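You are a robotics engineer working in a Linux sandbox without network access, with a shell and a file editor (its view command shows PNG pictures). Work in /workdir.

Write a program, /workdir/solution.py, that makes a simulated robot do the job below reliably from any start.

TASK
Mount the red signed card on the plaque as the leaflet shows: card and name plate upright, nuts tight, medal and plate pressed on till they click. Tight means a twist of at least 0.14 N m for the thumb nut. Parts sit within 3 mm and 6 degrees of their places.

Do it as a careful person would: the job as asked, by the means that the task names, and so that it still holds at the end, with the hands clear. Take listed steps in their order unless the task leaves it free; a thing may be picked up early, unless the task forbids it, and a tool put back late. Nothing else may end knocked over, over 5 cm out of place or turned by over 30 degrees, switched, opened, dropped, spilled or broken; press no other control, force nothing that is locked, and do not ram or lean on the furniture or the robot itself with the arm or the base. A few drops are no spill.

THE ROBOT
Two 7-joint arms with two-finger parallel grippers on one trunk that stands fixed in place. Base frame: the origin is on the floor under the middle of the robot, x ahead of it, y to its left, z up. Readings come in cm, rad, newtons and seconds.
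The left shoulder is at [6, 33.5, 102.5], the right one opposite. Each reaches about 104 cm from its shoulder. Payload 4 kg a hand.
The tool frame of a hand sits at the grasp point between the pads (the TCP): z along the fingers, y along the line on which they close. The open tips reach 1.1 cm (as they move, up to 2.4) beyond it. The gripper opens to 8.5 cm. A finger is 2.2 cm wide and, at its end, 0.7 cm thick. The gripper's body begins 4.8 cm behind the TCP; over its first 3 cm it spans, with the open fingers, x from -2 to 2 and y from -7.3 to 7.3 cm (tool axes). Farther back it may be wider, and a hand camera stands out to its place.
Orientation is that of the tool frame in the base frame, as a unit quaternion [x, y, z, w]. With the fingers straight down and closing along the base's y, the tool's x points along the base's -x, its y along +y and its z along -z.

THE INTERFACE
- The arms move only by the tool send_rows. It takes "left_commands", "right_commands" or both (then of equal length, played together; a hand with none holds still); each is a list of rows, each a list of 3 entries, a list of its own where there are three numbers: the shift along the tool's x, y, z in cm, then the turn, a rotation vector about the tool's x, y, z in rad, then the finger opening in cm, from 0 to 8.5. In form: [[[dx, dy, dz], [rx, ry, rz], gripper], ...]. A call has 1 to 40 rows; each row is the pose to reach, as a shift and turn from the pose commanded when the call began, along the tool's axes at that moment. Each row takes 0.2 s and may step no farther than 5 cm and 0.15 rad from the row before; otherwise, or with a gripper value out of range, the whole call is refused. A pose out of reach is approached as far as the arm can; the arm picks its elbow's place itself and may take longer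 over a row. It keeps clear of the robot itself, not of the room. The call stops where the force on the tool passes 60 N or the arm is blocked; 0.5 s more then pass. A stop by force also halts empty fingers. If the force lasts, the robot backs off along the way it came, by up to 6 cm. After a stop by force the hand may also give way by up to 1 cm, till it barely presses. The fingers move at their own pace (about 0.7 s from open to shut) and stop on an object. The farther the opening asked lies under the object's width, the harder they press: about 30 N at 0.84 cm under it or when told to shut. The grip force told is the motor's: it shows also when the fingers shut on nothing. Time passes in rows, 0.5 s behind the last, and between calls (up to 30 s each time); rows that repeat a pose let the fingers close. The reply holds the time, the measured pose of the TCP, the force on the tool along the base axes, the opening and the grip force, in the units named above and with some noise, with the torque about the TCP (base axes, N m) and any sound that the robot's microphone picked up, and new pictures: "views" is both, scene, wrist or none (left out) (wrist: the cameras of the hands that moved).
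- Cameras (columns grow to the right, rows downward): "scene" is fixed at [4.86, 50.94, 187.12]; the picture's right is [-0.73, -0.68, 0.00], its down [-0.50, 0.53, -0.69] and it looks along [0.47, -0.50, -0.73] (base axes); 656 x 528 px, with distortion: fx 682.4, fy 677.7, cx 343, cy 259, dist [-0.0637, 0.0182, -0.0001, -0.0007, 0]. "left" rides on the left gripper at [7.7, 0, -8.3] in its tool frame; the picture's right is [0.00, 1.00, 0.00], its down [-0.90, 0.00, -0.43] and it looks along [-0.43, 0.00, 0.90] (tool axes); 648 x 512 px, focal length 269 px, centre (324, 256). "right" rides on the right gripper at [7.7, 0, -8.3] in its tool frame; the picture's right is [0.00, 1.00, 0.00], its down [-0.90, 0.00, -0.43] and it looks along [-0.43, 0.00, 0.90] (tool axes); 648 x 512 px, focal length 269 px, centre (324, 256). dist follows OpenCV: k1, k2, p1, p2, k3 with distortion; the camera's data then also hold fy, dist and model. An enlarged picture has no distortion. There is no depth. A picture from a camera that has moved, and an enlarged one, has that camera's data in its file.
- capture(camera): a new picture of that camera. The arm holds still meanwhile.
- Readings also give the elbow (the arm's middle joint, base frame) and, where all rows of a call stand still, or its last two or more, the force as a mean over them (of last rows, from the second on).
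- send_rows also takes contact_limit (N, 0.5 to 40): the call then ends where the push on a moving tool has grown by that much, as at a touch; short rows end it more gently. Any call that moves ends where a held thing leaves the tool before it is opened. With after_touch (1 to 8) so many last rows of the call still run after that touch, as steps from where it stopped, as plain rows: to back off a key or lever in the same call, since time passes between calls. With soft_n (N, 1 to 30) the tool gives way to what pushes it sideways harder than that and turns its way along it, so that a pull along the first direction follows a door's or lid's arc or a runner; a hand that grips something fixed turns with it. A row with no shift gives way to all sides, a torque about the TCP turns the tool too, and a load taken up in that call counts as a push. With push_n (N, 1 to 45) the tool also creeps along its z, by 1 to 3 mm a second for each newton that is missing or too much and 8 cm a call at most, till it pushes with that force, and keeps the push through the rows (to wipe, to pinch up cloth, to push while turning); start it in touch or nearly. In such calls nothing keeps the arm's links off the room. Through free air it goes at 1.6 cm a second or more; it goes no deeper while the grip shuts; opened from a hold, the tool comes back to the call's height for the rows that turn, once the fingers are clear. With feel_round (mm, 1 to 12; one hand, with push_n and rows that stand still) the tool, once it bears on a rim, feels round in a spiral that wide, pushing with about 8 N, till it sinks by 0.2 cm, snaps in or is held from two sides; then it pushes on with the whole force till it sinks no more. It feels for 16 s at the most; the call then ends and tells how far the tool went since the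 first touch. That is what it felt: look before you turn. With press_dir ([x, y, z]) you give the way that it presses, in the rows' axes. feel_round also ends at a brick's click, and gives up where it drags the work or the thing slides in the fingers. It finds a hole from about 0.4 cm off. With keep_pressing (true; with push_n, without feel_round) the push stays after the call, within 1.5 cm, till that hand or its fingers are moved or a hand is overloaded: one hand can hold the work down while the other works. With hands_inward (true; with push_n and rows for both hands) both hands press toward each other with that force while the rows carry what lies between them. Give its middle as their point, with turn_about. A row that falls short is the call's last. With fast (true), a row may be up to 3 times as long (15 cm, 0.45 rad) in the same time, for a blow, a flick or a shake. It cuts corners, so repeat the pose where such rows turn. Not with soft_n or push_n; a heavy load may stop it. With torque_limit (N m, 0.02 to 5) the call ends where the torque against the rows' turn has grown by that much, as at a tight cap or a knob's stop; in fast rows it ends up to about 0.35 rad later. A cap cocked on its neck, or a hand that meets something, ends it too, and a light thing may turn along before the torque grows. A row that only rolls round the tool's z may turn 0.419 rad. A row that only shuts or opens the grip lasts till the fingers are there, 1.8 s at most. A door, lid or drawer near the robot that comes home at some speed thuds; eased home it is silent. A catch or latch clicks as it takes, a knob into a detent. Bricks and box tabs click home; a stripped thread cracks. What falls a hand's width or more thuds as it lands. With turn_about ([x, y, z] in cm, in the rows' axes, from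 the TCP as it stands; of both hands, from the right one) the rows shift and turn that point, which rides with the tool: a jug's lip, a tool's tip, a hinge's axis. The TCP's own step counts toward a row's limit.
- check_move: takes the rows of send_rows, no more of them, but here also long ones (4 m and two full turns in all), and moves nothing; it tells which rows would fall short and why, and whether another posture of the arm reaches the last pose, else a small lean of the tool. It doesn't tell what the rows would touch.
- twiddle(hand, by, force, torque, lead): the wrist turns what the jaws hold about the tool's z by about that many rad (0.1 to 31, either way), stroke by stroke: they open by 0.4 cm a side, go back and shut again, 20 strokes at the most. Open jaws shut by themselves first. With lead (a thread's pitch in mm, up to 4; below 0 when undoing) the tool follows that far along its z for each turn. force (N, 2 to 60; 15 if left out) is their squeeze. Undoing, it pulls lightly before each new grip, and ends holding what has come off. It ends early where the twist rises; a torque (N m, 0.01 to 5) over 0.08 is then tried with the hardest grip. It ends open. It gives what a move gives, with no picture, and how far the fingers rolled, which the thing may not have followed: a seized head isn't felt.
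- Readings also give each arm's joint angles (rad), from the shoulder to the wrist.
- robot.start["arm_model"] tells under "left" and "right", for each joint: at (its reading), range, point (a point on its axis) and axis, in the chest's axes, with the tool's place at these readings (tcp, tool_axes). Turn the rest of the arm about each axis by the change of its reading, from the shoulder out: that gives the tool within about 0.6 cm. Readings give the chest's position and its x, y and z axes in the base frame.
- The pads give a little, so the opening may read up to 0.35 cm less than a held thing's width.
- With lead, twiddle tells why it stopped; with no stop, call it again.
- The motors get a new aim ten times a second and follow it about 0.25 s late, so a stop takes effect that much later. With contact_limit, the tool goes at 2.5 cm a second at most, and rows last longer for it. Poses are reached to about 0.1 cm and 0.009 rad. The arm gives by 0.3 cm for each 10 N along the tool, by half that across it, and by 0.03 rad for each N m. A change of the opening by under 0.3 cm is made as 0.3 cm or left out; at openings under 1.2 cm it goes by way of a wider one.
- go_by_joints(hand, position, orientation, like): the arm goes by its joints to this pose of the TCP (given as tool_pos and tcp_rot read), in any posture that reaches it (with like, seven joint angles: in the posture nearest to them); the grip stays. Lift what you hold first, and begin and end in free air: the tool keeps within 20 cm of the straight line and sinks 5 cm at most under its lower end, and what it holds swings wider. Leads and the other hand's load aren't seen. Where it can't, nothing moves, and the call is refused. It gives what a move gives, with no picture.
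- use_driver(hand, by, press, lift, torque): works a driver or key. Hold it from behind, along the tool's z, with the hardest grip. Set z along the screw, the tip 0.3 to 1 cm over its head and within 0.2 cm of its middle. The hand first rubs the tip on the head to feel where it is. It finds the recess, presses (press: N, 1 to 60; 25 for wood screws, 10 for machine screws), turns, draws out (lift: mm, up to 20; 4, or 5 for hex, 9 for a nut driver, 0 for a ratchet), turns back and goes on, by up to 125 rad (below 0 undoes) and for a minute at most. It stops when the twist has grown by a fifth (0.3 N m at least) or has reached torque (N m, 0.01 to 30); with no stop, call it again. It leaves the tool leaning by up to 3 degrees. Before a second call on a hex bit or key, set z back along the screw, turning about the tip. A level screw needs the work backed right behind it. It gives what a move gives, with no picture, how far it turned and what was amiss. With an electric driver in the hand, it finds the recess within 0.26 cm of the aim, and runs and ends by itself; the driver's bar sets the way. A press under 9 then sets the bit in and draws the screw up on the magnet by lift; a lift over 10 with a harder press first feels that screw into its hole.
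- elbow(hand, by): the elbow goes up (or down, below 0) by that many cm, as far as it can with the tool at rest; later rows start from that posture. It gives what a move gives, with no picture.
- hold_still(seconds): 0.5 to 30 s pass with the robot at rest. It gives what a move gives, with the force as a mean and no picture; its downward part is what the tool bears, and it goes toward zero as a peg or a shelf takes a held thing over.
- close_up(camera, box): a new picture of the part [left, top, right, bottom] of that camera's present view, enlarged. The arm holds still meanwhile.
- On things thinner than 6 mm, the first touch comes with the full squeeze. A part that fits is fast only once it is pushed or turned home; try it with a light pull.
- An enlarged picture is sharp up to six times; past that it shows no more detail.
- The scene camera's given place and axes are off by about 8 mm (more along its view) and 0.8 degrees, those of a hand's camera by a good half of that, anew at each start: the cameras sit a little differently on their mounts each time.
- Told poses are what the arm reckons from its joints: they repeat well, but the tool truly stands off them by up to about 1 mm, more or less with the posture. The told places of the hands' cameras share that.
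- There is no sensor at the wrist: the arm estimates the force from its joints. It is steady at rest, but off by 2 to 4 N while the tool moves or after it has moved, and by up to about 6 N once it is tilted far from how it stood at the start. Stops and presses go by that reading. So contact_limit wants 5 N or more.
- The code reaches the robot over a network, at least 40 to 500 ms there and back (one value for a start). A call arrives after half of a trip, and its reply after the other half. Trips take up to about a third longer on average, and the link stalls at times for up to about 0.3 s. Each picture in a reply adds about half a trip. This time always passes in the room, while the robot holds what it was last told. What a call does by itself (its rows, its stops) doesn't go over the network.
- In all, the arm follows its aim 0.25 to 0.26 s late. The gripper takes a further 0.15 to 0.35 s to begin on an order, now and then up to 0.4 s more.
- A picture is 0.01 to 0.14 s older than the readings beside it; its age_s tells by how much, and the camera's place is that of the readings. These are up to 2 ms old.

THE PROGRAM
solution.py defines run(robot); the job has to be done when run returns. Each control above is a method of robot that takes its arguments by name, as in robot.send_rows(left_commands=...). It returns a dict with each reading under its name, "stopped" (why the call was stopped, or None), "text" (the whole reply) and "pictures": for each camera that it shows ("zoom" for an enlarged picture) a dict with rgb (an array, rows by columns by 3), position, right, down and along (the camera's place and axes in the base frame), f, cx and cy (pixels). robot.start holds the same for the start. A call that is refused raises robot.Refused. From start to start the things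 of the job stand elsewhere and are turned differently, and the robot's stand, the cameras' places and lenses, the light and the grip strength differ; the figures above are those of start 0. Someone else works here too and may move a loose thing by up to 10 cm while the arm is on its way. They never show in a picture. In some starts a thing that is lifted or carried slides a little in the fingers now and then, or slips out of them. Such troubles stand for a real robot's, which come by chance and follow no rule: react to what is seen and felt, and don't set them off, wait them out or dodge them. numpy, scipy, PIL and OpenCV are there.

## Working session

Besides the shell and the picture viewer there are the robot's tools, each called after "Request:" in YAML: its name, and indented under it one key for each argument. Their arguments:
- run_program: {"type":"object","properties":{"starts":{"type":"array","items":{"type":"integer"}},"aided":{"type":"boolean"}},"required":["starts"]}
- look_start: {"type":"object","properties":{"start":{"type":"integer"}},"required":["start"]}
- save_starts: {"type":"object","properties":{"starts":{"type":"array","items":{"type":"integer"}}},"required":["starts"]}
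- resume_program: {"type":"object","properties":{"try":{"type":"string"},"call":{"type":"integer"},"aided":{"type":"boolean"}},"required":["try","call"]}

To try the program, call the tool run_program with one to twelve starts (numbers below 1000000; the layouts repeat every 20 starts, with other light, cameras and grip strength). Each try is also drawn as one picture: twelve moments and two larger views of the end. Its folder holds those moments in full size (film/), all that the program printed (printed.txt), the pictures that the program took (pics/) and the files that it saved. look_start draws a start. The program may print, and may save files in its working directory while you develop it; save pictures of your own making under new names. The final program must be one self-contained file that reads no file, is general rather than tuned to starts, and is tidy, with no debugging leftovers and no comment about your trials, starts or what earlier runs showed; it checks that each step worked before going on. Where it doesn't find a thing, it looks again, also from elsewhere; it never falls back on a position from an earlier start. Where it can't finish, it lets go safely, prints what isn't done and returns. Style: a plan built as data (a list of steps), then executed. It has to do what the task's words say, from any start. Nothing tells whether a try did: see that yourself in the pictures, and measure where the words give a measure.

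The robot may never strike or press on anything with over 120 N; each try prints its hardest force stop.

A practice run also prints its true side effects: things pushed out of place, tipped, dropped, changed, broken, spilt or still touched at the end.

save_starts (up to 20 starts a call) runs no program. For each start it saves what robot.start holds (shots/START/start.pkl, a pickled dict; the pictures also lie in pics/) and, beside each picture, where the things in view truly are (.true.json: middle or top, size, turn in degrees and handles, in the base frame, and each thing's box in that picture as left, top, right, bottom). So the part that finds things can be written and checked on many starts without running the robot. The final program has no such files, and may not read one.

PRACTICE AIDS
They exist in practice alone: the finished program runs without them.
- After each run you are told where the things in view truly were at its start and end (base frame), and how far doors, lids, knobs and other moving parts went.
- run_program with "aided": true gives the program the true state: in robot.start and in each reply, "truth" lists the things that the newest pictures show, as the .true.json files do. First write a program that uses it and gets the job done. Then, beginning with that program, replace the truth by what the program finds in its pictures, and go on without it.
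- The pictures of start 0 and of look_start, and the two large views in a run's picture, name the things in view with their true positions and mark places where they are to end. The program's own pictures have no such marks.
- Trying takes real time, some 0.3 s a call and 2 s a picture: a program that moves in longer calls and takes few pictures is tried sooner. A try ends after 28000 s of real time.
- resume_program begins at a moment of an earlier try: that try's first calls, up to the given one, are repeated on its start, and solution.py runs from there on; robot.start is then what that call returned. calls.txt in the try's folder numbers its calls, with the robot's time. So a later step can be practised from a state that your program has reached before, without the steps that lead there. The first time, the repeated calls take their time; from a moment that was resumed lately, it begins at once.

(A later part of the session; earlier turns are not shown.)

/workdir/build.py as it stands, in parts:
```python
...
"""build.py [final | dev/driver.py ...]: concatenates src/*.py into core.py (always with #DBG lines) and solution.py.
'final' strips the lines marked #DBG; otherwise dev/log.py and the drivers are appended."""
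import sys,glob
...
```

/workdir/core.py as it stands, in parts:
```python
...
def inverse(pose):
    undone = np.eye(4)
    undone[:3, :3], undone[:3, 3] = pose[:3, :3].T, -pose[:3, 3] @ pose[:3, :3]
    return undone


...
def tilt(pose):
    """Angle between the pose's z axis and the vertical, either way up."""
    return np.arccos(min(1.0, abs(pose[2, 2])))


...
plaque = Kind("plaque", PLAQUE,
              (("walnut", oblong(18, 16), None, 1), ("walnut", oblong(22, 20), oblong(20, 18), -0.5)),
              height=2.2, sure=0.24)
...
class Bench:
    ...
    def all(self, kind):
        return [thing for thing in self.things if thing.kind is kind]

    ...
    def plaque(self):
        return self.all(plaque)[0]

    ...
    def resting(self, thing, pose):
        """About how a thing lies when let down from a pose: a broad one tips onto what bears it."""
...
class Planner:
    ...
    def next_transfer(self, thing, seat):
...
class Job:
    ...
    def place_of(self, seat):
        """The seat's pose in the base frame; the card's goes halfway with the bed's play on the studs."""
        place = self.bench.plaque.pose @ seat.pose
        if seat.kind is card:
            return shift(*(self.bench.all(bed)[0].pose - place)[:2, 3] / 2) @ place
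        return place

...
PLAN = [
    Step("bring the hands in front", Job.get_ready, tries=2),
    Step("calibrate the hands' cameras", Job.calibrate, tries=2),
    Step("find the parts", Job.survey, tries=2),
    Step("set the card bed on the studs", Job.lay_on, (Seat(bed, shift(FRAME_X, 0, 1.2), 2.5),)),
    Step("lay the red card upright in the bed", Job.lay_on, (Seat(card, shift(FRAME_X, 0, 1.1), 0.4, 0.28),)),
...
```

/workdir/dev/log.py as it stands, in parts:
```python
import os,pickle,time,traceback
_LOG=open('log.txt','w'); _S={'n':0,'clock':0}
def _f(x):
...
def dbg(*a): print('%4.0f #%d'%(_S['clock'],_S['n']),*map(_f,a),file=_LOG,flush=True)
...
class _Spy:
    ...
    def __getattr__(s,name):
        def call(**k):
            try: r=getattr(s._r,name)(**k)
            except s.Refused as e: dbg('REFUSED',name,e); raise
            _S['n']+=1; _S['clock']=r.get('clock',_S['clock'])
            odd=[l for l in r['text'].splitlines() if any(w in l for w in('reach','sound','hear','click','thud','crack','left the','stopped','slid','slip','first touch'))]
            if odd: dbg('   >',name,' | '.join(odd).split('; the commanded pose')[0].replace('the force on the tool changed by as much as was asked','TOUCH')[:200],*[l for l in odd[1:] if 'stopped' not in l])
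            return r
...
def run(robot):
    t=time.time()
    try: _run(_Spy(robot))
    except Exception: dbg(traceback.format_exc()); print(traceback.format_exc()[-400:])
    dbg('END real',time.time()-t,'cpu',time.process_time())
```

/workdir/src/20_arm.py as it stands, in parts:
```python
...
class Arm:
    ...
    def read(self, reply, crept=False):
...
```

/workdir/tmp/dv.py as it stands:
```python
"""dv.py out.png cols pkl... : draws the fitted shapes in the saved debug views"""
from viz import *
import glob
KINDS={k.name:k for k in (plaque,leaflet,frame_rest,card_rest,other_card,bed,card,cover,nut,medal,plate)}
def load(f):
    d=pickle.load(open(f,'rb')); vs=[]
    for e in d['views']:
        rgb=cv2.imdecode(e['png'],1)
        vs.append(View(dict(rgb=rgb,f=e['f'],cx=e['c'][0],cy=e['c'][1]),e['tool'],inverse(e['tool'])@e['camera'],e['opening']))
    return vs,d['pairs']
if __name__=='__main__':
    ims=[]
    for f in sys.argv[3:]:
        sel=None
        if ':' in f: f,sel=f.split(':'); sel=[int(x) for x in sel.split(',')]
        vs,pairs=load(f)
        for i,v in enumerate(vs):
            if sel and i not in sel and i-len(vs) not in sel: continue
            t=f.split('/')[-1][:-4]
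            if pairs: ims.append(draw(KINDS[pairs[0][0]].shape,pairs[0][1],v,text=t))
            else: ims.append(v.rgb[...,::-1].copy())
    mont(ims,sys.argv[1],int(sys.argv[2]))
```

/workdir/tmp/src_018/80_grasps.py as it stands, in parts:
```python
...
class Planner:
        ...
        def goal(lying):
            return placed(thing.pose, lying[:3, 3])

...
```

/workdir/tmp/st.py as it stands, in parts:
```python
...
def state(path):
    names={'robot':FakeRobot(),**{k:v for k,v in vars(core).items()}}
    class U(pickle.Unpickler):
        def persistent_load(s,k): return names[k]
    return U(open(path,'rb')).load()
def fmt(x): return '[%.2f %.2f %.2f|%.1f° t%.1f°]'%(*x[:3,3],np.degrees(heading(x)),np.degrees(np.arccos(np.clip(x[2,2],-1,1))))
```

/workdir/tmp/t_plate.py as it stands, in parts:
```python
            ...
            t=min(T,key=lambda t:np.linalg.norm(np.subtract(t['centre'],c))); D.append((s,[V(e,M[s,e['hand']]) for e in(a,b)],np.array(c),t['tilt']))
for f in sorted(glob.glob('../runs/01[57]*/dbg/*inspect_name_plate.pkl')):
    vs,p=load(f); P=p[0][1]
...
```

```bash
cd /workdir && cat src/90_hands.py src/95_job.py
```

```text
# ---------------------------------------------------------------------------------------------
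# Handling
# ---------------------------------------------------------------------------------------------

HOVER = 1.3                      # how far over its counterpart a part waits while the hand takes aim
TOUCH = 10.0                     # push at which a lowered thing has landed
DRAG = 7.0                       # push under which a thing follows the fingertips
PRESS = 36.0                     # push that sends the medal or the plate home
THREAD_LEAD, TIGHT = 1.0, 0.22   # mm a turn, N m


@dataclass
class Seat:
    """Where a part belongs on the plaque.

    entry: how far above that it first meets its counterpart
    proud: how far above that a corner may seem to stand when the part is home
    """
    kind: Kind
    pose: np.ndarray
    entry: float
    proud: float = 0.4


class Hands:
    """Takes things up, lays them down, and fits them."""

    def __init__(self, bench, motion, eyes, planner):
        self.bench, self.motion, self.eyes, self.planner = bench, motion, eyes, planner

    def disturb(self, thing):
        """Note that a thing is about to move, so that it is measured afresh."""
        thing.seen_by, self.eyes.overview = None, []

    def reach_round(self, thing, way):
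        """Bring the open fingers to either side of a thing."""
        arm, tool = way.arm, thing.pose @ inverse(way.held)
        above = arm.within_reach(tool @ shift(z=-APPROACH), 0.2)
        self.motion.go(arm, above, self.planner.opening_round(thing, tool, way.width))
        thing.pose = self.eyes.confirm(arm, thing)
        tool = thing.pose @ inverse(way.held)
        self.disturb(thing)
        arm.move(tool @ shift(z=-1.8))
        arm.move(tool, step=0.25, contact_limit=TOUCH)
        if apart(arm.measured, tool)[0] > 0.2:
            dbg('blocked', (inverse(tool) @ arm.measured)[:3, 3], arm.force)  #DBG
            arm.failures.append(tool)
            arm.move(above)
            raise Setback(f"the fingers did not get round the {thing.kind.name}")

    def pick(self, thing, way):
        arm = way.arm
        self.reach_round(thing, way)
        arm.fingers(max(0.0, way.width - thing.kind.squeeze))
        miss = (inverse(arm.measured) @ thing.pose - way.held)[:3, 3]
        arm.holding, arm.held, arm.width = thing, shift(miss[0], 0, miss[2]) @ way.held, way.width
        dbg('grip', thing.kind.name, arm.name, arm.measured, 'open', arm.opening, 'N', arm.squeeze, 'miss', miss, 'F', arm.force)  #DBG
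        if not arm.grips() or abs(arm.opening - way.width) > min(0.3, 0.8 * way.width):
            arm.failures.append(arm.pose)
            self.let_go(arm)
            raise Setback(f"the fingers did not close properly on the {thing.kind.name}")
        arm.move(arm.within_reach(shift(z=1.6) @ arm.pose, 0.2), step=0.6)
        self.eyes.check_hold(arm)

    def let_go(self, arm):
        """Open the fingers and draw them back along themselves."""
        thing, arm.holding = arm.holding, None
        thing.pose = arm.pose @ arm.held
        arm.fingers(self.planner.opening_round(thing, arm.pose, max(arm.opening, arm.width)))
        self.draw_back(arm)

    def draw_back(self, arm):
        arm.move(arm.within_reach(arm.pose @ shift(z=-APPROACH), 0.1), step=1.5)

    def set_down(self, arm, sink):
        """Lower what is held by so much or until it lands, and let go of it."""
        arm.move(shift(z=-sink - 0.03) @ arm.pose, step=0.2, contact_limit=TOUCH)
        dbg('laid', arm.pose @ arm.held, 'tool', arm.pose, 'F', arm.force)  #DBG
        self.let_go(arm)

    def lay_down(self, arm, goal):
        self.motion.go(arm, shift(z=1.6) @ goal @ inverse(arm.held))
        self.eyes.check_hold(arm)
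        hull = arm.holding.kind.shape.hull
        self.set_down(arm, apply(arm.pose @ arm.held, hull)[:, 2].min() - apply(goal, hull)[:, 2].min())

    def put_aside(self, arm):
        """Lay what is held on a rest or, with no way to one, right where the hand is."""
        thing = arm.holding
        arm.move(arm.within_reach(shift(z=1.5) @ arm.pose, 0.2), step=1.0)
        thing.pose = arm.pose @ arm.held
        hold = Transfer(arm, arm.held, arm.width)
        for way, _ in islice(self.planner.lay_downs(thing, [(0.0, hold)]), 3):
            try:
                return self.lay_down(arm, way.goal)
            except Setback:
                if not (arm.holding and arm.grips()):
                    raise
        thing.pose = arm.pose @ arm.held
        return self.set_down(arm, thing.pose[2, 3] - self.bench.resting(thing, thing.pose)[2, 3])

    def free_hands(self):
        """After a setback: lay down what is still held, and note where something was lost."""
        for arm in self.motion.arms:
            if arm.holding and arm.grips():
                self.put_aside(arm)
            elif arm.holding:
                thing, arm.holding = arm.holding, None
                thing.pose, self.bench.plaque.seen_by = self.bench.resting(thing, arm.pose @ arm.held), None
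                self.draw_back(arm)

    def drag(self, thing, way):
        """Set the shut fingertips on a thing and slide it along."""
        arm, tool = way.arm, thing.pose @ inverse(way.held)
        self.motion.go(arm, arm.within_reach(shift(z=1.6) @ tool, 0.2), 0.0)
        self.disturb(thing)
        arm.failures.append(tool)
        arm.move(shift(z=-0.6 - 3.0 * np.sin(tilt(thing.pose)) * thing.kind.is_broad) @ tool, step=0.12, contact_limit=DRAG)
        dbg('drag from', (arm.measured - tool)[:3, 3], 'F', arm.force)  #DBG
        arm.move(shift(*(way.goal - thing.pose)[:2, 3]) @ arm.pose, step=0.41, push_n=DRAG)
        dbg('drag to', (arm.measured - tool)[:3, 3], 'F', arm.force)  #DBG
        thing.pose, self.bench.plaque.seen_by = way.goal, None
        self.draw_back(arm)

    def insert(self, arm, seat, goal):
        """Lower the held part into its place, which `goal` gives in the plaque's frame."""
        board, kind = self.bench.plaque, seat.kind

        def tool_at(rise):
            return board.pose @ shift(z=rise) @ goal @ inverse(arm.held)

        def has_entered(share):
            """Whether the part has gone in by a share of its way; a nut need only stand on its stud."""
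            rise = arm.position[2] - tool_at(0)[2, 3]
            dbg('insert', kind.name, 'rise', rise, 'off', (arm.measured - tool_at(rise))[:2, 3], 'F', arm.force, 'N', arm.squeeze)  #DBG
            if not arm.grips():
                raise Setback(f"the {kind.name} has slipped out of the fingers")
            return rise < (seat.entry + 0.15 if kind is nut else seat.entry * (1 - share))

        self.motion.go(arm, arm.within_reach(tool_at(seat.entry + HOVER), 0.5))
        for _ in range(3):
            if not self.eyes.check_hold(arm):
                raise Setback(f"the {kind.name} cannot be made out in the fingers")
            arm.holding.pose = arm.pose @ arm.held
            self.bench.move_plaque(self.eyes.confirm(arm, board, LEVEL, self.bench.parts()))
            if self.bench.room(tool_at(0.3), arm.opening, (arm.holding,)) < 0:
                raise Setback(f"the {kind.name} has slid too far in the fingers")
            if kind is nut and (lean(arm.held) > 0.07 or abs(arm.held[0, 3]) > 0.16):
                raise Setback("the thumb nut sits askew in the fingers")
            arm.move(tool_at(seat.entry + 0.4), step=1.5)
            arm.rest()
            arm.follow(arm.line(tool_at(seat.entry + 0.4), tool_at(-0.12), 0.12), contact_limit=TOUCH)
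            if has_entered(0.5):
                return
            arm.send([arm.pose] * 2, arm.grip, push_n=TOUCH, feel_round=3, press_dir=(-UP @ arm.pose[:3, :3]).tolist())
            if has_entered(0.25):
                return
            arm.move(tool_at(seat.entry + HOVER), step=1.0)
        raise Setback(f"the {kind.name} does not go into its place")

    def screw_down(self, arm, thing):
        """Turn the nut between the fingers down its stud until it is tight."""
        arm.holding = None
        try:
            for _ in range(4):
                reply = arm.call("twiddle", hand=arm.name, by=31.0, lead=THREAD_LEAD, torque=TIGHT)
                thing.pose = arm.measured @ arm.held
                dbg('twiddle', thing.pose, 'open', arm.opening, 'F', arm.force, reply['fingers rolled'])  #DBG
                if reply["stopped"]:
                    break
        finally:
            arm.grip = arm.opening
            self.draw_back(arm)
        if "torque asked" not in (reply["stopped"] or ""):
            raise Setback("the thumb nut did not come tight")

    def press_home(self, thing):
        """Push a part straight down with the shut fingertips."""
        _, way = self.planner.pressing(thing, thing.pose, thing.pose[:3, 3])
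        if way is None:
            raise Setback(f"no hand can press on the {thing.kind.name}")
        arm, tool = way.arm, thing.pose @ inverse(way.held)
        self.motion.go(arm, shift(z=1.0) @ tool, 0.0)
        self.disturb(thing)
        arm.move(shift(z=-2.0) @ tool, step=0.1, contact_limit=PRESS)
        dbg('press', arm.name, 'sank', tool[2, 3] - arm.position[2], 'F', arm.force, arm.clicks)  #DBG
        self.draw_back(arm)
        arm.rest()


# ---------------------------------------------------------------------------------------------
# The job
# ---------------------------------------------------------------------------------------------

class Job:
    """The actions that the steps of the plan are made of."""

    def __init__(self, robot):
        self.bench = Bench()
        self.motion = Motion(robot, self.bench)
        self.eyes = Eyes(self.bench, self.motion)
        self.planner = Planner(self.bench, self.motion.arms)
        self.hands = Hands(self.bench, self.motion, self.eyes, self.planner)

    def get_ready(self):
        self.motion.get_ready()

    def calibrate(self):
        self.eyes.find_table()
        self.eyes.find_fixture(leaflet)
        for arm in self.motion.arms:
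            self.eyes.calibrate(arm)

    def survey(self):
        """Find everything on the table."""
        board = self.bench.plaque
        self.bench.things = [board, *self.bench.all(leaflet)]
        self.eyes.locate(board)
        self.bench.table = board.pose[2, 3] - plaque.height
        self.eyes.overview = []
        for kind in (leaflet, frame_rest, card_rest):
            self.eyes.find_fixture(kind)
        for kind in (card, other_card, medal, plate, cover, bed, nut, nut, nut, nut):
            self.bench.things.append(self.eyes.search(Thing(kind, np.eye(4))))
        self.bench.keep_off_walls(self.motion.arms[1].shoulder)

    def place_of(self, seat):
        """The seat's pose in the base frame; the card's goes halfway with the bed's play on the studs."""
        place = self.bench.plaque.pose @ seat.pose
        if seat.kind is card:
            return shift(*(self.bench.all(bed)[0].pose - place)[:2, 3] / 2) @ place
        return place

    def misfit(self, thing, seat):
        """How far a part is from its seat: sideways, upward at its highest corner, and by its turn."""
        error = inverse(self.place_of(seat)) @ thing.pose
        period = 2 * np.pi / thing.kind.alike
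        error = error @ turn(z=-period * round(heading(error) / period))
        angle = np.arccos(np.clip(error[2, 2], -1, 1)) if thing.kind is nut else np.linalg.norm(rotvec(error))
        return np.linalg.norm(error[:2, 3]), apply(error, thing.kind.shape.hull)[:, 2].max(), angle

    def is_begun(self, thing, seat):
        """Whether a part already stands in its seat; one that is to be screwed or pressed need not be home."""
        aside, rise, angle = self.misfit(thing, seat)
        highest = {nut: seat.entry + 0.15, medal: seat.entry - 0.1, plate: seat.entry - 0.1}.get(seat.kind, seat.proud)
        return aside < 0.25 and angle < 0.1 and rise < highest

    def part_for(self, seat):
        """The loose part to use for a seat: one that has strayed, else the one that lies best."""
        def effort(thing):
            if thing.seen_by is None or np.linalg.norm(thing.middle - self.bench.plaque.middle) < PLAQUE.radius:
                return -1.0 / (1.0 + self.misfit(thing, seat)[0])
            return min(self.planner.onto_seat(thing, thing.pose, self.place_of(seat))[0], 99.0 - thing.pose[2, 2])

        loose = [thing for thing in self.bench.all(seat.kind) if thing.seat is None]
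        return min(loose, key=effort) if len(loose) > 1 else loose[0]

    def bring(self, seat):
        """Get a part into its seat; gives the part, and the arm if that still holds it."""
        thing, board = self.part_for(seat), self.bench.plaque
        for _ in range(10):
            if thing.seen_by is None:
                self.eyes.locate(thing)
            if board.seen_by is None:
                self.eyes.locate_plaque(self.motion.nearest(board.middle))
            if self.is_begun(thing, seat):
                return thing, None
            way = self.planner.next_transfer(thing, self.place_of(seat))
            dbg('plan', thing.kind.name, way.arm.name, 'final' if way.final else 'relay' if way.width else 'drag', 'w', way.width, 'held', way.held, 'pick', thing.pose @ inverse(way.held), 'place', way.goal @ inverse(way.held))  #DBG
            if way.final and board.seen_by is not way.arm:
                self.eyes.locate_plaque(way.arm)
            elif thing.seen_by is not way.arm:
                self.eyes.locate(thing, way.arm)
            elif way.final:
                self.hands.pick(thing, way)
                self.hands.insert(way.arm, seat, inverse(board.pose) @ way.goal)
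                return thing, way.arm
            elif way.width:
                self.hands.pick(thing, way)
                self.hands.lay_down(way.arm, way.goal)
            else:
                self.hands.drag(thing, way)
        raise Setback(f"the {seat.kind.name} could not be brought to its place")

    def accept(self, thing, seat, arm=None, proud=None):
        """Look whether a part sits home; from then on it counts as one with the plaque."""
        board, kind = self.bench.plaque, seat.kind
        thing.seen_by = None
        self.eyes.locate_plaque(arm or board.seen_by)
        twists = np.arange(3) * 0.17 if kind is nut else (0.0,)
        found = best_fits(kind.shape, [shift(z=rise) @ self.place_of(seat) @ turn(z=twist)
                                       for rise in (0.0, 0.4) for twist in twists], board.views, (0.3, 0.2, *FINE), 1,
                          LEVEL if kind is medal else FREE)[0]
        thing.pose = found.pose
        aside, rise, angle = self.misfit(thing, seat)
        dbg('accept', kind.name, 'score', found.score, 'aside', aside, 'rise', rise, 'deg', np.degrees(angle), (inverse(self.place_of(seat)) @ thing.pose)[:3, 3])  #DBG
        dpic('accept ' + kind.name, board.views, (kind.name, found.pose), ('plaque', board.pose))  #DBG
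        if found.score < 0.7 * kind.sure or aside > 0.25 or not -0.3 < rise < (proud or seat.proud) or angle > 0.12:
            raise Setback(f"the {kind.name} does not sit home")
        local = inverse(board.pose) @ found.pose
        thing.seat = shift(*local[:2, 3], seat.pose[2, 3]) @ turn(z=heading(local))
        self.bench.move_plaque(board.pose)

    def lay_on(self, seat):
        thing, arm = self.bring(seat)
        if arm:
            self.hands.let_go(arm)
        self.accept(thing, seat, arm)

    def screw_on(self, seat):
        thing, arm = self.bring(seat)
        if arm is None:
            way = self.planner.next_transfer(thing, self.place_of(seat))
            arm, way.arm.held = way.arm, way.held
            self.hands.reach_round(thing, way)
        self.hands.screw_down(arm, thing)
        self.accept(thing, seat, arm)

    def press_on(self, seat):
        """Put a part in and press it home; if no click is heard, it has to be seen to lie flush."""
        def clicks():
            return sum(arm.clicks for arm in self.motion.arms)

        before = clicks()
        thing, arm = self.bring(seat)
        if arm:
            self.hands.let_go(arm)
        self.hands.press_home(thing)
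        self.accept(thing, seat, arm, None if clicks() > before else 0.15)

    def clear_hands(self):
        for arm in self.motion.arms:
            self.motion.park(arm)


@dataclass
class Step:
    title: str
    action: object
    arguments: tuple = ()
    tries: int = 12


PLAN = [
    Step("bring the hands in front", Job.get_ready, tries=2),
    Step("calibrate the hands' cameras", Job.calibrate, tries=2),
    Step("find the parts", Job.survey, tries=2),
    Step("set the card bed on the studs", Job.lay_on, (Seat(bed, shift(FRAME_X, 0, 1.2), 2.5),)),
    Step("lay the red card upright in the bed", Job.lay_on, (Seat(card, shift(FRAME_X, 0, 1.1), 0.4, 0.28),)),
    Step("set the cover on the studs", Job.lay_on, (Seat(cover, shift(FRAME_X, 0, 1.8), 1.3),)),
    *[Step(f"screw thumb nut {number} down tight", Job.screw_on, (Seat(nut, shift(*STUDS[index], 3.2), 0.7),))
      for number, index in enumerate((0, 3, 1, 2), 1)],
    Step("press the medal on", Job.press_on, (Seat(medal, shift(*MEDAL_HOLE, 0.8), 0.7),)),
    Step("press the name plate on, upright", Job.press_on, (Seat(plate, shift(*PLATE_SLOT, 0.8), 0.7),)),
    Step("take the hands away", Job.clear_hands, tries=4),
]


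def carry_out(job, step):
    """Try a step until it has worked; tell whether it did."""
    checkpoint(job, step)  #DBG
    for _ in range(step.tries):
        try:
            job.hands.free_hands()
            step.action(job, *step.arguments)
            return True
        except Setback as setback:
            dbg('SETBACK', setback)  #DBG
            print(f"{step.title}: {setback}")
    return False


def run(robot):
    job = Job(robot)
    for index, step in enumerate(PLAN):
        if not carry_out(job, step):
            carry_out(job, PLAN[-1])
            print("Not done:", "; ".join(left.title for left in PLAN[index:]))
            return
    print("The card is mounted.")
```

```bash
cd /workdir && python - <<'EOF'
import re
p='dev/log.py'; s=open(p).read()
s=s.replace("_S={'n':0,'clock':0}","_S={'n':0,'clock':0,'cap':2700}\nclass _Cap(BaseException): pass")
s=s.replace("        def call(**k):\n","        def call(**k):\n            if _S['clock']>_S['cap']: raise _Cap()\n")
s=s.replace("    except Exception: dbg(traceback","    except _Cap: dbg('CAP'); print('CAPPED')\n    except Exception: dbg(traceback")
open(p,'w').write(s)
EOF
cat dev/log.py | sed -n 1,5p; cat tmp/st.py; cat tmp/t_plan.py; cat tmp/ed.py; cat build.py; cat resume.sh
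```

```text
import os,pickle,time,traceback
_LOG=open('log.txt','w'); _S={'n':0,'clock':0,'cap':2700}
class _Cap(BaseException): pass
def _f(x):
    if isinstance(x,np.ndarray) and x.shape==(4,4): return '[%.2f %.2f %.2f|%.1f° t%.1f°]'%(*x[:3,3],np.degrees(heading(x)),np.degrees(np.arccos(np.clip(x[2,2],-1,1))))
"""load a pickled job state offline"""
from dv import *
class FakeRobot:
    class Refused(Exception): pass
def state(path):
    names={'robot':FakeRobot(),**{k:v for k,v in vars(core).items()}}
    class U(pickle.Unpickler):
        def persistent_load(s,k): return names[k]
    return U(open(path,'rb')).load()
def fmt(x): return '[%.2f %.2f %.2f|%.1f° t%.1f°]'%(*x[:3,3],np.degrees(heading(x)),np.degrees(np.arccos(np.clip(x[2,2],-1,1))))
"""offline: planner on the true layouts"""
from viz import *
from truth import start
from types import SimpleNamespace as NS
for s in [int(a) for a in sys.argv[1:]] or range(20):
    T=truths(40+s); g=lambda n:sorted([t for t in T if t['name']==n],key=lambda t:t['centre'][1])
    st=start(s); job=Job(NS(start=st)); B=job.bench; B.table=93.
    def add(k,t,dz):
        p=shift(*t['centre'])@turn(z=np.radians(t['yaw']))@turn(x=np.radians(t['tilt']))@shift(z=dz); B.things.append(Thing(k,p))
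    add(plaque,g('walnut plaque')[0],-.1)
    lf=g('card plaque leaflet'); c=lf[0]['centre'] if lf else [B.plaque.pose[0,3]+23,5]
    B.things.append(Thing(leaflet,shift(c[0]-9.65,c[1],93)@turn(z=-np.pi/2)@turn(x=1.1)))
    R=g('parts rest')
    if len(R)<2: print(s,'rests',len(R)); R=[dict(centre=[g('signed card')[0]['centre'][0]-4,g('signed card')[0]['centre'][1]+5.2,94],yaw=-90,tilt=0),dict(centre=[g('card bed')[0]['centre'][0]-2.4,g('card bed')[0]['centre'][1]+5.2,94],yaw=-90,tilt=0)]
    add(card_rest,R[0],-.2); add(frame_rest,R[1],-.2)
    add(card,g('signed card')[0],.2); add(other_card,g('signed card')[1],.2)
    for n in('card bed','acrylic cover','thumb nut','football medal','name plate'):
        for t in g(n): add(KN[n][0],t,KN[n][1])
    B.keep_off_walls(job.motion.arms[1].shoulder); out=[]; t0=time.time()
    for step in PLAN[3:-1]:
        seat=step.arguments[0]; th=job.part_for(seat); o=th.kind.name.split()[-1]+':'
        for _ in range(4):
            try: w=job.planner.next_transfer(th,job.place_of(seat))
            except Setback:
                o+='FAIL'; P=job.planner; pk=P.picks(th,th.pose); print('fail',th.middle,len(pk),[(w.arm.name[0],round(np.degrees(lean(w.held)))) for c,w in pk][:30])
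                for w,r in islice(P.lay_downs(th,pk,th.pose[2,2]<-.5),12): print('  ',w.arm.name,r[:3,3],r[:3,2],len(P.picks(th,r)),sorted({(v.arm.name[0],round(np.degrees(lean(v.held)))) for c,v in P.picks(th,r)})[:3])
                break
            a,b=(np.degrees(lean(p@inverse(w.held))) for p in(th.pose,w.goal))
            o+=w.arm.name[0].upper()+('(%.0f,%.0f)'%(a,b) if max(a,b)>1 else '')
            if w.final: break
            th.pose=w.goal if abs(w.goal[2,2])<.3 else placed(swing(w.goal[:3,2],UP)@w.goal,[*w.goal[:2,3],93.8-th.kind.shape.low[2]])
            o+='>'
        th.seat=seat.pose; B.move_plaque(B.plaque.pose); out.append(o)
    print(s,*out,'%.0fs'%(time.time()-t0),flush=True)
def sub(f,a,b,n=1):
    f=f if '/' in f else __import__('glob').glob('/workdir/src/%s*'%f)[0]
    s=open(f).read(); assert s.count(a)>=1,(f,a); assert n==0 or s.count(a)==1,('many',f,a); open(f,'w').write(s.replace(a,b))
def cut(f,a,b,new):
    """replace from the start of a up to (not including) b"""
    f=f if '/' in f else __import__('glob').glob('/workdir/src/%s*'%f)[0]
    s=open(f).read(); assert s.count(a)==1,(s.count(a),f,a); i=s.index(a); j=s.index(b,i+1) if b else len(s); open(f,'w').write(s[:i]+new+s[j:])
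#!/usr/bin/env python3
"""build.py [final | dev/driver.py ...]: concatenates src/*.py into core.py (always with #DBG lines) and solution.py.
'final' strips the lines marked #DBG; otherwise dev/log.py and the drivers are appended."""
import sys,glob
s=''.join(open(f).read() for f in sorted(glob.glob('/workdir/src/*.py'))).rstrip()+'\n'
open('/workdir/core.py','w').write(s+'\ndef dbg(*a,**k): pass\ndef dpic(*a,**k): pass\ndef checkpoint(*a): pass\n')
if sys.argv[1:]==['final']: s=''.join(l for l in s.splitlines(True) if '#DBG' not in l)
else:
    for d in ['/workdir/dev/log.py']+sys.argv[1:]: s+='\n\n'+open(d).read()
open('/workdir/solution.py','w').write(s)
#!/bin/bash
# resume.sh runs/X step [last step]: builds a solution.py that goes on from that step
f=$(ls /workdir/$1/state_$2_*.pkl)
cat > /workdir/dev/_resume.py <<E
def _run(robot):
    job,index=_resume(robot,'$f')
    for step in PLAN[index:${3:-98}+1]:
        if not carry_out(job,step): dbg('GAVE UP'); return
E
/workdir/build.py /workdir/dev/_resume.py $4; echo $f
```

```bash
cd /workdir && ls runs/ | tail -20; ls runs/018_start81 runs/018_start88; sed -n 1,200p runs/018_start80/log.txt | cut -c1-220 | head -150
```

```text
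013_start60
014_start60
015_start64
015_start65
016_start65
017_start60
017_start66
017_start67
018_start80
018_start81
018_start82
018_start83
018_start84
018_start85
018_start86
018_start87
018_start88
018_start89
018_start90
018_start91
runs/018_start81:
calls.txt
dbg
film
film.png
log.txt
pics
printed.txt
solution.py
state_0_0.pkl
state_12_3425.pkl
state_1_3.pkl
state_2_57.pkl
state_3_490.pkl
state_4_522.pkl
state_5_585.pkl

runs/018_start88:
calls.txt
dbg
film
film.png
log.txt
pics
printed.txt
solution.py
state_0_0.pkl
state_12_2220.pkl
state_1_2.pkl
state_2_56.pkl
state_3_166.pkl
state_4_1703.pkl
state_5_1847.pkl
state_6_1881.pkl
state_7_1917.pkl
state_8_2036.pkl
state_9_2063.pkl
   0 #0 STEP 0 bring the hands in front
  16 #2 STEP 1 calibrate the hands' cameras
  34 #15 table 0.51 [55.81 -7.06 96.41|-88.5° t0.0°] 0.71 [56.34 -7.81 95.27|-88.7° t0.1°]
  34 #15 fixture leaflet 0.47/0.86[66.61 -3.33 93.07|-90.2° t63.0°] 0.37/0.55[66.57 -20.51 93.07|-90.1° t63.0°] 0.24/0.67[66.66 11.20 93.07|-90.3° t63.0°]
  76 #34 calibrate left cover [56.195 20.775 95.668] 0.58 [0.085 -0.330 0.976] [0.345 0.588 -0.253]
 118 #54 calibrate right red card [55.633 -34.149 95.368] 0.76 [0.316 -0.299 0.004] [-0.127 -0.144 -0.182]
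 118 #54 STEP 2 find the parts
 132 #61 inspect right plaque [56.345 -7.810 94.568] -> [56.58 -8.04 95.15|-88.5° t0.2°] fit 0.54 colour 0.49 above -0.17
 158 #76 fixture leaflet 0.53/0.89[66.83 -3.37 92.95|-90.1° t63.0°] 0.33/0.55[66.81 -22.52 92.95|-90.0° t63.0°] 0.24/0.51[67.06 -31.24 92.95|-89.0° t63.0°]
 158 #76 fixture rest of bed and cover 0.83/0.72[54.15 15.01 93.75|-89.9° t0.0°] 0.55/0.56[30.86 9.90 93.75|-88.9° t0.0°] 0.55/0.51[33.63 37.62 93.75|90.0° t0.0°]
 158 #76 fixture rest of the cards 0.62/0.76[51.77 -29.38 93.75|-88.4° t0.2°] 0.18/0.64[54.59 14.69 93.75|-0.3° t0.1°] 0.16/0.46[66.68 -9.01 93.75|-92.6° t0.0°]
 158 #76 sighting red card 0.75 [55.84 -34.30 95.25|-86.4° t0.0°]
 173 #82 inspect right red card [55.844 -34.299 95.247] -> [55.98 -34.48 95.31|-88.5° t0.5°] fit 0.82 colour 0.76 above 2.03
 173 #82 sighting blue card 0.80 [55.57 -23.92 95.25|-86.4° t0.0°]
 184 #88 inspect right blue card [55.571 -23.920 95.247] -> [55.72 -24.11 95.28|-88.5° t0.1°] fit 0.70 colour 0.84 above 2.03
 184 #88 sighting medal 0.47 [43.45 -23.26 94.85|13.8° t0.0°]
 194 #94 inspect right medal [43.451 -23.257 94.847] -> [43.26 -23.25 95.45|29.1° t9.5°] fit 0.65 colour 0.64 above 0.91
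 194 #94 sighting name plate 0.48 [46.84 -44.92 94.85|8.4° t0.0°]
 206 #100 inspect right name plate [46.840 -44.925 94.847] -> [46.98 -45.12 94.50|6.0° t1.0°] fit 0.57 colour 0.56 above 0.05
 206 #100 sighting cover 0.65 [56.45 20.29 95.55|92.0° t0.0°]
 223 #107 inspect left cover [56.446 20.291 95.547] -> [56.54 20.22 95.66|90.1° t0.2°] fit 0.71 colour 0.59 above 2.09
 223 #107 sighting card bed 0.70 [56.24 9.56 96.15|93.6° t0.0°]
 234 #113 inspect left card bed [56.242 9.561 96.147] -> [56.55 9.79 96.16|90.2° t0.2°] fit 0.54 colour 0.70 above 2.00
 234 #113 sighting thumb nut 0.66 [60.51 26.73 94.55|0.0° t0.0°]
 245 #119 inspect left thumb nut [60.511 26.727 94.547] -> [60.58 26.66 94.45|5.7° t0.2°] fit 0.74 colour 0.72 above 0.10
 245 #119 sighting thumb nut 0.65 [43.54 8.35 94.55|0.0° t0.0°]
 256 #125 inspect left thumb nut [43.536 8.352 94.547] -> [43.49 8.20 94.54|1.0° t15.1°] fit 0.80 colour 0.74 above 0.07
 256 #125 sighting thumb nut 0.61 [43.98 0.72 94.55|0.0° t0.0°]
 266 #131 inspect left thumb nut [43.976 0.718 94.547] -> [44.14 0.69 94.48|-7.3° t0.1°] fit 0.77 colour 0.62 above 0.13
 266 #131 sighting thumb nut 0.60 [43.54 26.90 94.55|0.0° t0.0°]
 278 #137 inspect left thumb nut [43.536 26.902 94.547] -> [43.47 26.77 94.42|14.9° t0.1°] fit 0.78 colour 0.67 above 0.07
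 278 #137 STEP 3 set the card bed on the studs
 278 #137 plan card bed left final w 7.00 held [0.00 0.00 0.53|-90.0° t180.0°] pick [56.55 9.79 96.70|0.2° t179.8°] place [56.48 -4.04 96.89|1.5° t179.8°]
 289 #143 plaque left [56.64 -8.03 95.24|-88.5° t0.2°] 0.48
 289 #143 plan card bed left final w 7.00 held [0.00 0.00 0.53|-90.0° t180.0°] pick [56.55 9.79 96.70|0.2° t179.8°] place [56.54 -4.04 96.99|1.5° t179.8°]
 294 #146 confirm card bed [-0.003 0.034 0.024] [0.138 0.501 -0.089] joint 0.51 own 0.61
 299 #149 grip card bed left [56.56 9.83 96.69|-0.0° t179.4°] open 6.99 N 22.70 miss [-0.012 0.003 -0.032] F [0.200 1.100 0.200]
 302 #152 hold card bed FIRM 0.73[0.014 0.004 0.002]-0.04 0.73[0.012 0.005 0.007]-0.08
 308 #155 hold card bed FIRM 0.69[-0.002 -0.002 0.001]-0.07 0.69[-0.003 -0.002 0.004]-0.09
 311 #157 confirm plaque [0.008 0.004 0.013] [-0.001 -0.001 -0.037] joint 0.47 own 0.34
 321 #161 insert card bed rise -0.05 off [0.066 -0.045] F [0.000 2.800 1.600] N 22.30
 331 #169 plaque left [56.66 -8.05 95.23|-88.5° t0.2°] 0.55
 331 #169 accept card bed score 0.50 aside 0.03 rise 0.07 deg 0.68 [0.022 0.025 -0.007]
 331 #169 STEP 4 lay the red card upright in the bed
 331 #169 plan red card right final w 6.35 held [0.00 0.00 1.41|90.0° t180.0°] pick [55.97 -34.49 96.72|1.5° t179.5°] place [56.57 -4.07 97.75|1.5° t179.8°]
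 343 #176 plaque right [56.56 -8.02 95.17|-88.6° t0.2°] 0.48
 343 #176 plan red card right final w 6.35 held [0.00 0.00 1.41|90.0° t180.0°] pick [55.97 -34.49 96.72|1.5° t179.5°] place [56.48 -4.04 97.69|1.4° t179.8°]
 348 #179 confirm red card [0.003 -0.000 -0.006] [-0.098 -0.216 -0.062] joint 0.68 own 0.60
 353 #182 grip red card right [55.97 -34.50 96.71|1.4° t179.7°] open 6.35 N 18.30 miss [0.004 -0.019 -0.003] F [-1.400 -0.700 0.300]
 356 #185 hold red card FIRM 0.72[0.008 0.041 -0.004]-0.21 0.73[0.022 0.038 -0.026]-0.15
 363 #188 hold red card FIRM 0.74[0.002 0.006 -0.000]0.00 0.74[0.006 0.005 -0.007]0.05
 365 #190 confirm plaque [0.011 0.001 -0.008] [-0.003 0.008 0.022] joint 0.40 own 0.25
 370 #193 insert red card rise 0.29 off [0.023 -0.021] F [-3.300 -0.900 6.600] N 18.80
 381 #194    > send_rows the right tool went since the first touch: [-0.03, 0.01, -0.08] | stopped in row 2 (right hand): it sank and bears again, or is held from two sides
 381 #194 insert red card rise 0.20 off [0.004 -0.012] F [-1.900 -1.400 -0.300] N 16.40
 390 #202 plaque right [56.57 -8.13 95.16|-88.3° t0.2°] 0.53
 390 #202 accept red card score 0.83 aside 0.08 rise 0.10 deg 0.60 [-0.075 -0.015 0.085]
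 390 #202 STEP 5 set the cover on the studs
 390 #202 plan cover left final w 7.00 held [0.00 0.00 1.11|-90.0° t180.0°] pick [56.54 20.22 96.77|0.1° t179.8°] place [56.46 -4.14 98.09|1.7° t179.8°]
 402 #209 plaque left [56.59 -8.14 95.20|-88.3° t0.2°] 0.52
 402 #209 plan cover left final w 7.00 held [0.00 0.00 1.11|-90.0° t180.0°] pick [56.54 20.22 96.77|0.1° t179.8°] place [56.48 -4.15 98.13|1.7° t179.8°]
 407 #212 confirm cover [0.001 0.001 0.000] [-0.046 -0.077 0.005] joint 0.69 own 0.72
 414 #215 grip cover left [56.57 20.21 96.76|-0.1° t179.7°] open 6.99 N 27.60 miss [-0.026 -0.009 -0.011] F [1.900 2.600 0.700]
 416 #218 hold cover FIRM 0.66[0.005 0.000 0.009]0.28 0.69[-0.002 -0.001 0.033]0.19
 423 #221 hold cover FIRM 0.61[-0.004 0.001 0.006]-0.06 0.62[-0.009 0.002 0.021]-0.11
 426 #223 confirm plaque [-0.002 0.003 -0.007] [0.003 -0.005 0.013] joint 0.47 own 0.36
 433 #226 insert cover rise 0.04 off [0.028 -0.029] F [-0.200 1.500 2.000] N 27.30
 443 #234 plaque left [56.63 -8.14 95.22|-88.3° t0.2°] 0.53
 443 #234 accept cover score 0.56 aside 0.05 rise 0.09 deg 0.75 [0.043 -0.030 0.035]
 443 #234 STEP 6 screw thumb nut 1 down tight
 443 #234 plan thumb nut left final w 2.06 held [-0.00 0.00 1.42|-30.0° t180.0°] pick [43.48 26.77 95.84|-15.1° t179.9°] place [50.76 -2.02 99.87|-28.3° t179.8°]
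 451 #237 confirm thumb nut [0.000 0.004 -0.007] [-0.125 -0.205 0.161] joint 0.76 own 0.75
 457 #240 grip thumb nut left [43.50 26.76 95.84|-15.1° t179.8°] open 2.01 N 27.60 miss [-0.031 -0.006 0.011] F [0.000 1.000 0.300]
 459 #243 hold thumb nut FIRM 0.86[0.002 0.004 -0.001]-0.02 0.89[0.039 0.005 -0.042]-0.43
 465 #246 hold thumb nut FIRM 0.81[0.002 0.001 -0.001]-0.01 0.82[0.037 0.001 -0.042]-0.15
 467 #248 confirm plaque [0.002 -0.002 -0.001] [-0.001 -0.005 0.019] joint 0.52 own 0.60
 473 #251 insert thumb nut rise 0.50 off [0.034 -0.005] F [-0.900 2.500 9.600] N 27.00
 535 #252 twiddle [50.77 -2.00 98.68|171.5° t0.6°] open 2.96 F [-1.100 2.200 -0.900] 15.88
 606 #253 twiddle [50.82 -2.03 98.45|171.3° t0.8°] open 2.96 F [0.100 1.600 -0.600] 15.71
 654 #254    > twiddle stopped: the twist at the wrist rose to the torque asked for
 654 #254 twiddle [50.74 -1.98 98.32|-19.5° t0.6°] open 2.96 F [0.200 3.100 -0.300] 6.30
 662 #261 plaque left [56.64 -8.11 95.20|-88.3° t0.2°] 0.55
 662 #261 accept thumb nut score 0.66 aside 0.06 rise -0.03 deg 2.62 [-0.037 -0.052 -0.081]
 662 #261 STEP 7 screw thumb nut 2 down tight
 662 #261 plan thumb nut right final w 2.06 held [-0.00 0.00 1.42|60.0° t180.0°] pick [44.14 0.69 95.90|52.7° t179.9°] place [62.30 -6.25 99.80|31.7° t179.8°]
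 675 #268 plaque right [56.52 -8.13 95.19|-88.3° t0.2°] 0.42
 675 #268 plan thumb nut right final w 2.06 held [-0.00 0.00 1.42|60.0° t180.0°] pick [44.14 0.69 95.90|52.7° t179.9°] place [62.18 -6.28 99.80|31.7° t179.8°]
 682 #274 inspect right thumb nut [44.142 0.688 94.181] -> [44.12 0.63 94.42|24.3° t2.0°] fit 0.62 colour 0.66 above 0.05
 682 #274 plan thumb nut right final w 2.06 held [0.00 0.00 1.42|30.0° t180.0°] pick [44.08 0.59 95.84|54.3° t178.0°] place [62.18 -6.28 99.80|31.7° t179.8°]
 688 #277 confirm thumb nut [0.018 0.024 -0.017] [-0.726 1.679 -1.647] joint 0.63 own 0.76
 694 #280 grip thumb nut right [44.17 0.70 95.76|52.7° t179.5°] open 2.09 N 27.30 miss [-0.070 -0.002 -0.062] F [-0.600 -0.600 0.900]
 697 #283 hold thumb nut FIRM 0.85[0.020 0.037 0.001]-0.00 0.86[0.021 0.037 0.003]-0.39
 703 #286 hold thumb nut FIRM 0.88[0.000 0.008 -0.000]-0.02 0.89[0.016 0.008 -0.016]-0.43
 705 #288 confirm plaque [0.008 -0.008 -0.009] [0.002 0.005 0.051] joint 0.41 own 0.52
 711 #291    > send_rows stopped in row 11 (right hand): TOUCH
 711 #291 insert thumb nut rise 0.56 off [0.041 -0.030] F [0.700 0.100 1.500] N 28.00
 773 #292 twiddle [62.24 -6.19 98.72|-178.1° t0.3°] open 3.19 F [0.000 -0.900 0.500] 15.71
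 844 #293 twiddle [62.18 -6.25 98.56|-168.3° t0.9°] open 3.19 F [-0.100 -0.600 1.200] 15.53
 893 #294    > twiddle stopped: the twist at the wrist rose to the torque asked for
 893 #294 twiddle [62.14 -6.30 98.47|-39.3° t0.4°] open 3.15 F [-1.100 0.000 0.100] 6.68
 902 #301 plaque right [56.55 -8.12 95.14|-88.4° t0.2°] 0.46
 902 #301 accept thumb nut score 0.72 aside 0.01 rise 0.07 deg 1.38 [-0.011 0.006 0.042]
 902 #301 STEP 8 screw thumb nut 3 down tight
 902 #301 plan thumb nut right final w 2.06 held [-0.00 0.00 1.42|60.0° t180.0°] pick [43.12 8.19 95.91|61.8° t164.9°] place [62.09 -1.68 99.76|31.6° t179.8°]
 910 #307 inspect right thumb nut [43.672 8.202 94.265] -> [43.43 8.17 94.55|-1.1° t14.9°] fit 0.70 colour 0.76 above 0.08
 910 #307 plan thumb nut right final w 2.06 held [-0.00 0.00 1.42|60.0° t180.0°] pick [43.07 8.16 95.92|59.9° t165.1°] place [62.09 -1.68 99.76|31.6° t179.8°]
 916 #310 confirm thumb nut [0.010 0.005 0.002] [-0.118 -0.374 2.314] joint 0.70 own 0.73
 922 #313 grip thumb nut right [43.10 8.20 95.88|62.3° t164.6°] open 2.05 N 27.90 miss [-0.046 0.004 -0.049] F [-0.400 0.100 1.700]
 924 #316 hold thumb nut FIRM 0.82[0.028 0.036 0.001]0.00 0.87[-0.010 0.039 0.059]-0.88
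 930 #319 hold thumb nut FIRM 0.86[0.001 0.010 0.000]-0.02 0.88[-0.028 0.011 0.043]-0.80
 932 #321 confirm plaque [0.003 0.000 0.005] [-0.002 -0.001 0.011] joint 0.39 own 0.19
 938 #324    > send_rows stopped in row 11 (right hand): TOUCH
 938 #324 insert thumb nut rise 0.63 off [0.077 -0.013] F [-1.300 -0.800 0.400] N 27.10
1000 #325 twiddle [62.03 -1.66 98.74|171.4° t0.6°] open 2.96 F [0.300 0.300 0.500] 15.36
1071 #326 twiddle [62.09 -1.63 98.54|161.3° t0.8°] open 2.96 F [-1.000 -0.900 1.300] 15.88
1119 #327    > twiddle stopped: the twist at the wrist rose to the torque asked for
1119 #327 twiddle [62.15 -1.71 98.43|-48.7° t0.8°] open 2.96 F [-0.600 -0.900 0.200] 6.51
1128 #334 plaque right [56.59 -8.11 95.13|-88.5° t0.2°] 0.55
1128 #334 accept thumb nut score 0.77 aside 0.01 rise 0.03 deg 1.60 [-0.010 -0.006 0.004]
1128 #334 STEP 9 screw thumb nut 4 down tight
1128 #334 plan thumb nut left final w 2.06 held [-0.00 0.00 1.42|-90.0° t180.0°] pick [60.58 26.66 95.87|-84.3° t179.8°] place [50.86 -6.57 99.77|-28.5° t179.8°]
1140 #341 plaque left [56.65 -8.15 95.28|-88.6° t0.2°] 0.45
1140 #341 plan thumb nut left final w 2.06 held [-0.00 0.00 1.42|-90.0° t180.0°] pick [60.58 26.66 95.87|-84.3° t179.8°] place [50.92 -6.60 99.91|-28.6° t179.8°]
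1146 #344 confirm thumb nut [0.004 -0.004 -0.017] [-0.167 -0.009 0.586] joint 0.75 own 0.82
1152 #347 grip thumb nut left [60.54 26.65 95.92|-83.5° t179.9°] open 2.01 N 27.90 miss [0.001 -0.041 0.071] F [0.300 2.700 0.500]
1155 #350 hold thumb nut FIRM 0.73[-0.039 0.006 -0.002]-0.02 0.74[-0.019 0.006 -0.031]0.10
1162 #353 hold thumb nut FIRM 0.84[-0.003 -0.000 -0.001]-0.01 0.85[0.022 0.000 -0.031]0.00
1164 #355 confirm plaque [0.002 0.001 -0.056] [0.000 -0.006 -0.011] joint 0.48 own 0.71
1171 #358    > send_rows stopped in row 11 (left hand): TOUCH
1171 #358 insert thumb nut rise 0.53 off [-0.025 0.019] F [-0.300 2.900 0.700] N 28.00
1232 #359 twiddle [50.91 -6.60 98.66|-128.7° t1.1°] open 2.96 F [-0.600 1.000 -1.600] 15.88
1303 #360 twiddle [50.94 -6.61 98.45|-129.2° t1.2°] open 2.96 F [0.700 1.300 -0.800] 15.71
1352 #361    > twiddle stopped: the twist at the wrist rose to the torque asked for
1352 #361 twiddle [50.84 -6.53 98.30|38.9° t0.7°] open 2.96 F [-0.100 1.600 -0.200] 6.30
1360 #368 plaque left [56.63 -8.15 95.24|-88.5° t0.2°] 0.52
1360 #368 accept thumb nut score 0.68 aside 0.03 rise 0.02 deg 1.19 [-0.015 -0.025 -0.006]
1360 #368 STEP 10 press the medal on
1360 #368 plan medal right final w 3.60 held [-0.00 0.00 1.57|-30.0° t180.0°] pick [43.00 -23.28 97.00|-1.2° t170.5°] place [60.37 -13.06 97.59|61.5° t179.8°]
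1373 #375 plaque right [56.56 -8.12 95.17|-88.3° t0.2°] 0.52
1373 #375 plan medal right final w 3.60 held [0.00 0.00 1.57|-45.0° t180.0°] pick [43.00 -23.28 97.00|-16.4° t170.5°] place [60.32 -13.01 97.52|46.7° t179.8°]
1378 #378 confirm medal [0.025 -0.006 -0.045] [0.144 -0.415 0.580] joint 0.66 own 0.83
1383 #381 grip medal right [43.00 -23.30 96.96|-15.9° t170.1°] open 3.57 N 20.00 miss [0.016 -0.012 0.013] F [-1.100 -0.300 1.200]
1386 #384 hold medal FIRM 0.77[-0.015 0.038 -0.000]-0.04 0.78[-0.068 0.036 0.067]-0.85
1392 #387 hold medal FIRM 0.80[-0.004 0.006 -0.000]-0.06 0.81[-0.041 0.005 0.046]-0.82
1394 #389 confirm plaque [-0.004 -0.003 -0.005] [-0.002 0.002 -0.012] joint 0.47 own 0.39
1400 #392 insert medal rise 0.23 off [0.042 -0.017] F [-1.200 -1.300 4.400] N 20.50
1414 #397    > send_rows heard: snap
1414 #397 press right sank 0.20 F [-5.900 -4.300 39.200] 1
1423 #405 plaque right [56.56 -8.13 95.15|-88.4° t0.2°] 0.51
1423 #405 accept medal score 0.45 aside 0.04 rise 0.21 deg 3.89 [-0.022 0.031 0.106]
```

```bash
cd /workdir && ./build.py && cat > tmp/t_stuck.py <<'EOF'
from st import *
import time
def fix(job):
    for a in job.motion.arms: a.failures=[]; a.width=0.
def show(job,th,seat,n=4):
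    for _ in range(n):
        t=time.time()
        try: w=job.planner.next_transfer(th,job.place_of(seat))
        except Setback as e: print('  FAIL',e,'%.1fs'%(time.time()-t)); return
        print('  ',w.arm.name,'final' if w.final else 'relay' if w.width else 'drag','w',w.width,'pick',fmt(th.pose@inverse(w.held)),'goal',fmt(w.goal),'tool',fmt(w.goal@inverse(w.held)),'%.1fs'%(time.time()-t))
        if w.final: return
        th.pose=job.bench.resting(th,w.goal)
        print('     lies',fmt(th.pose))
if __name__=='__main__':
  for path,kind,step,(x,y,z,h,t) in (('../runs/018_start81/state_5_585.pkl',cover,5,(40.53,-4.55,95.79,83.4,42.5)),('../runs/018_start88/state_3_166.pkl',bed,3,(41.28,9.60,95.33,87.7,20.6))):
    job=state(path); fix(job); th=job.bench.all(kind)[0]
    print(path,'plaque',fmt(job.bench.plaque.pose))
    import glob
    for f in sorted(glob.glob(path.rsplit('/',1)[0]+'/dbg/*inspect_'+kind.name.replace(' ','_')+'.pkl')):
        v,p=load(f)
        if abs(np.degrees(tilt(p[0][1]))-t)<1 and np.linalg.norm(p[0][1][:2,3]-(x,y))<.5: th.pose=p[0][1]; print(f,fmt(th.pose),th.pose[:3,2]); break
    show(job,th,PLAN[step].arguments[0])
EOF
cd tmp && python t_stuck.py
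```

```text
../runs/018_start81/state_5_585.pkl plaque [39.59 -13.91 95.17|-96.3° t0.3°]
../runs/018_start81/dbg/0637_inspect_cover.pkl [40.53 -4.55 95.79|83.4° t42.5°] [0.075 0.671 0.737]
   right relay w 0.6 pick [40.07 -8.58 99.10|-6.5° t132.5°] goal [39.16 -17.88 98.21|83.7° t49.0°] tool [38.76 -21.52 101.96|-6.3° t139.0°] 8.2s
     lies [39.16 -17.88 95.79|83.7° t0.3°]
   right drag w 0.0 pick [39.16 -17.89 98.21|-6.3° t180.0°] goal [36.66 -19.55 95.79|83.7° t0.3°] tool [36.66 -19.55 98.21|-6.3° t180.0°] 13.4s
     lies [36.66 -19.55 95.80|83.7° t0.3°]
   right final w 7.0 pick [36.66 -19.55 96.91|-6.3° t179.7°] goal [40.03 -9.93 96.95|83.7° t0.3°] tool [40.03 -9.92 98.06|-6.3° t179.7°] 0.0s
../runs/018_start88/state_3_166.pkl plaque [40.23 -3.12 95.21|-96.2° t0.3°]
../runs/018_start88/dbg/0210_inspect_card_bed.pkl [41.28 9.60 95.33|87.7° t20.6°] [-0.023 -0.351  0.936]
   left final w 2.08 pick [35.67 9.11 97.22|-92.3° t159.4°] goal [40.66 0.86 96.40|83.8° t0.3°] tool [35.12 1.47 98.44|-96.2° t179.7°] 2.9s
```

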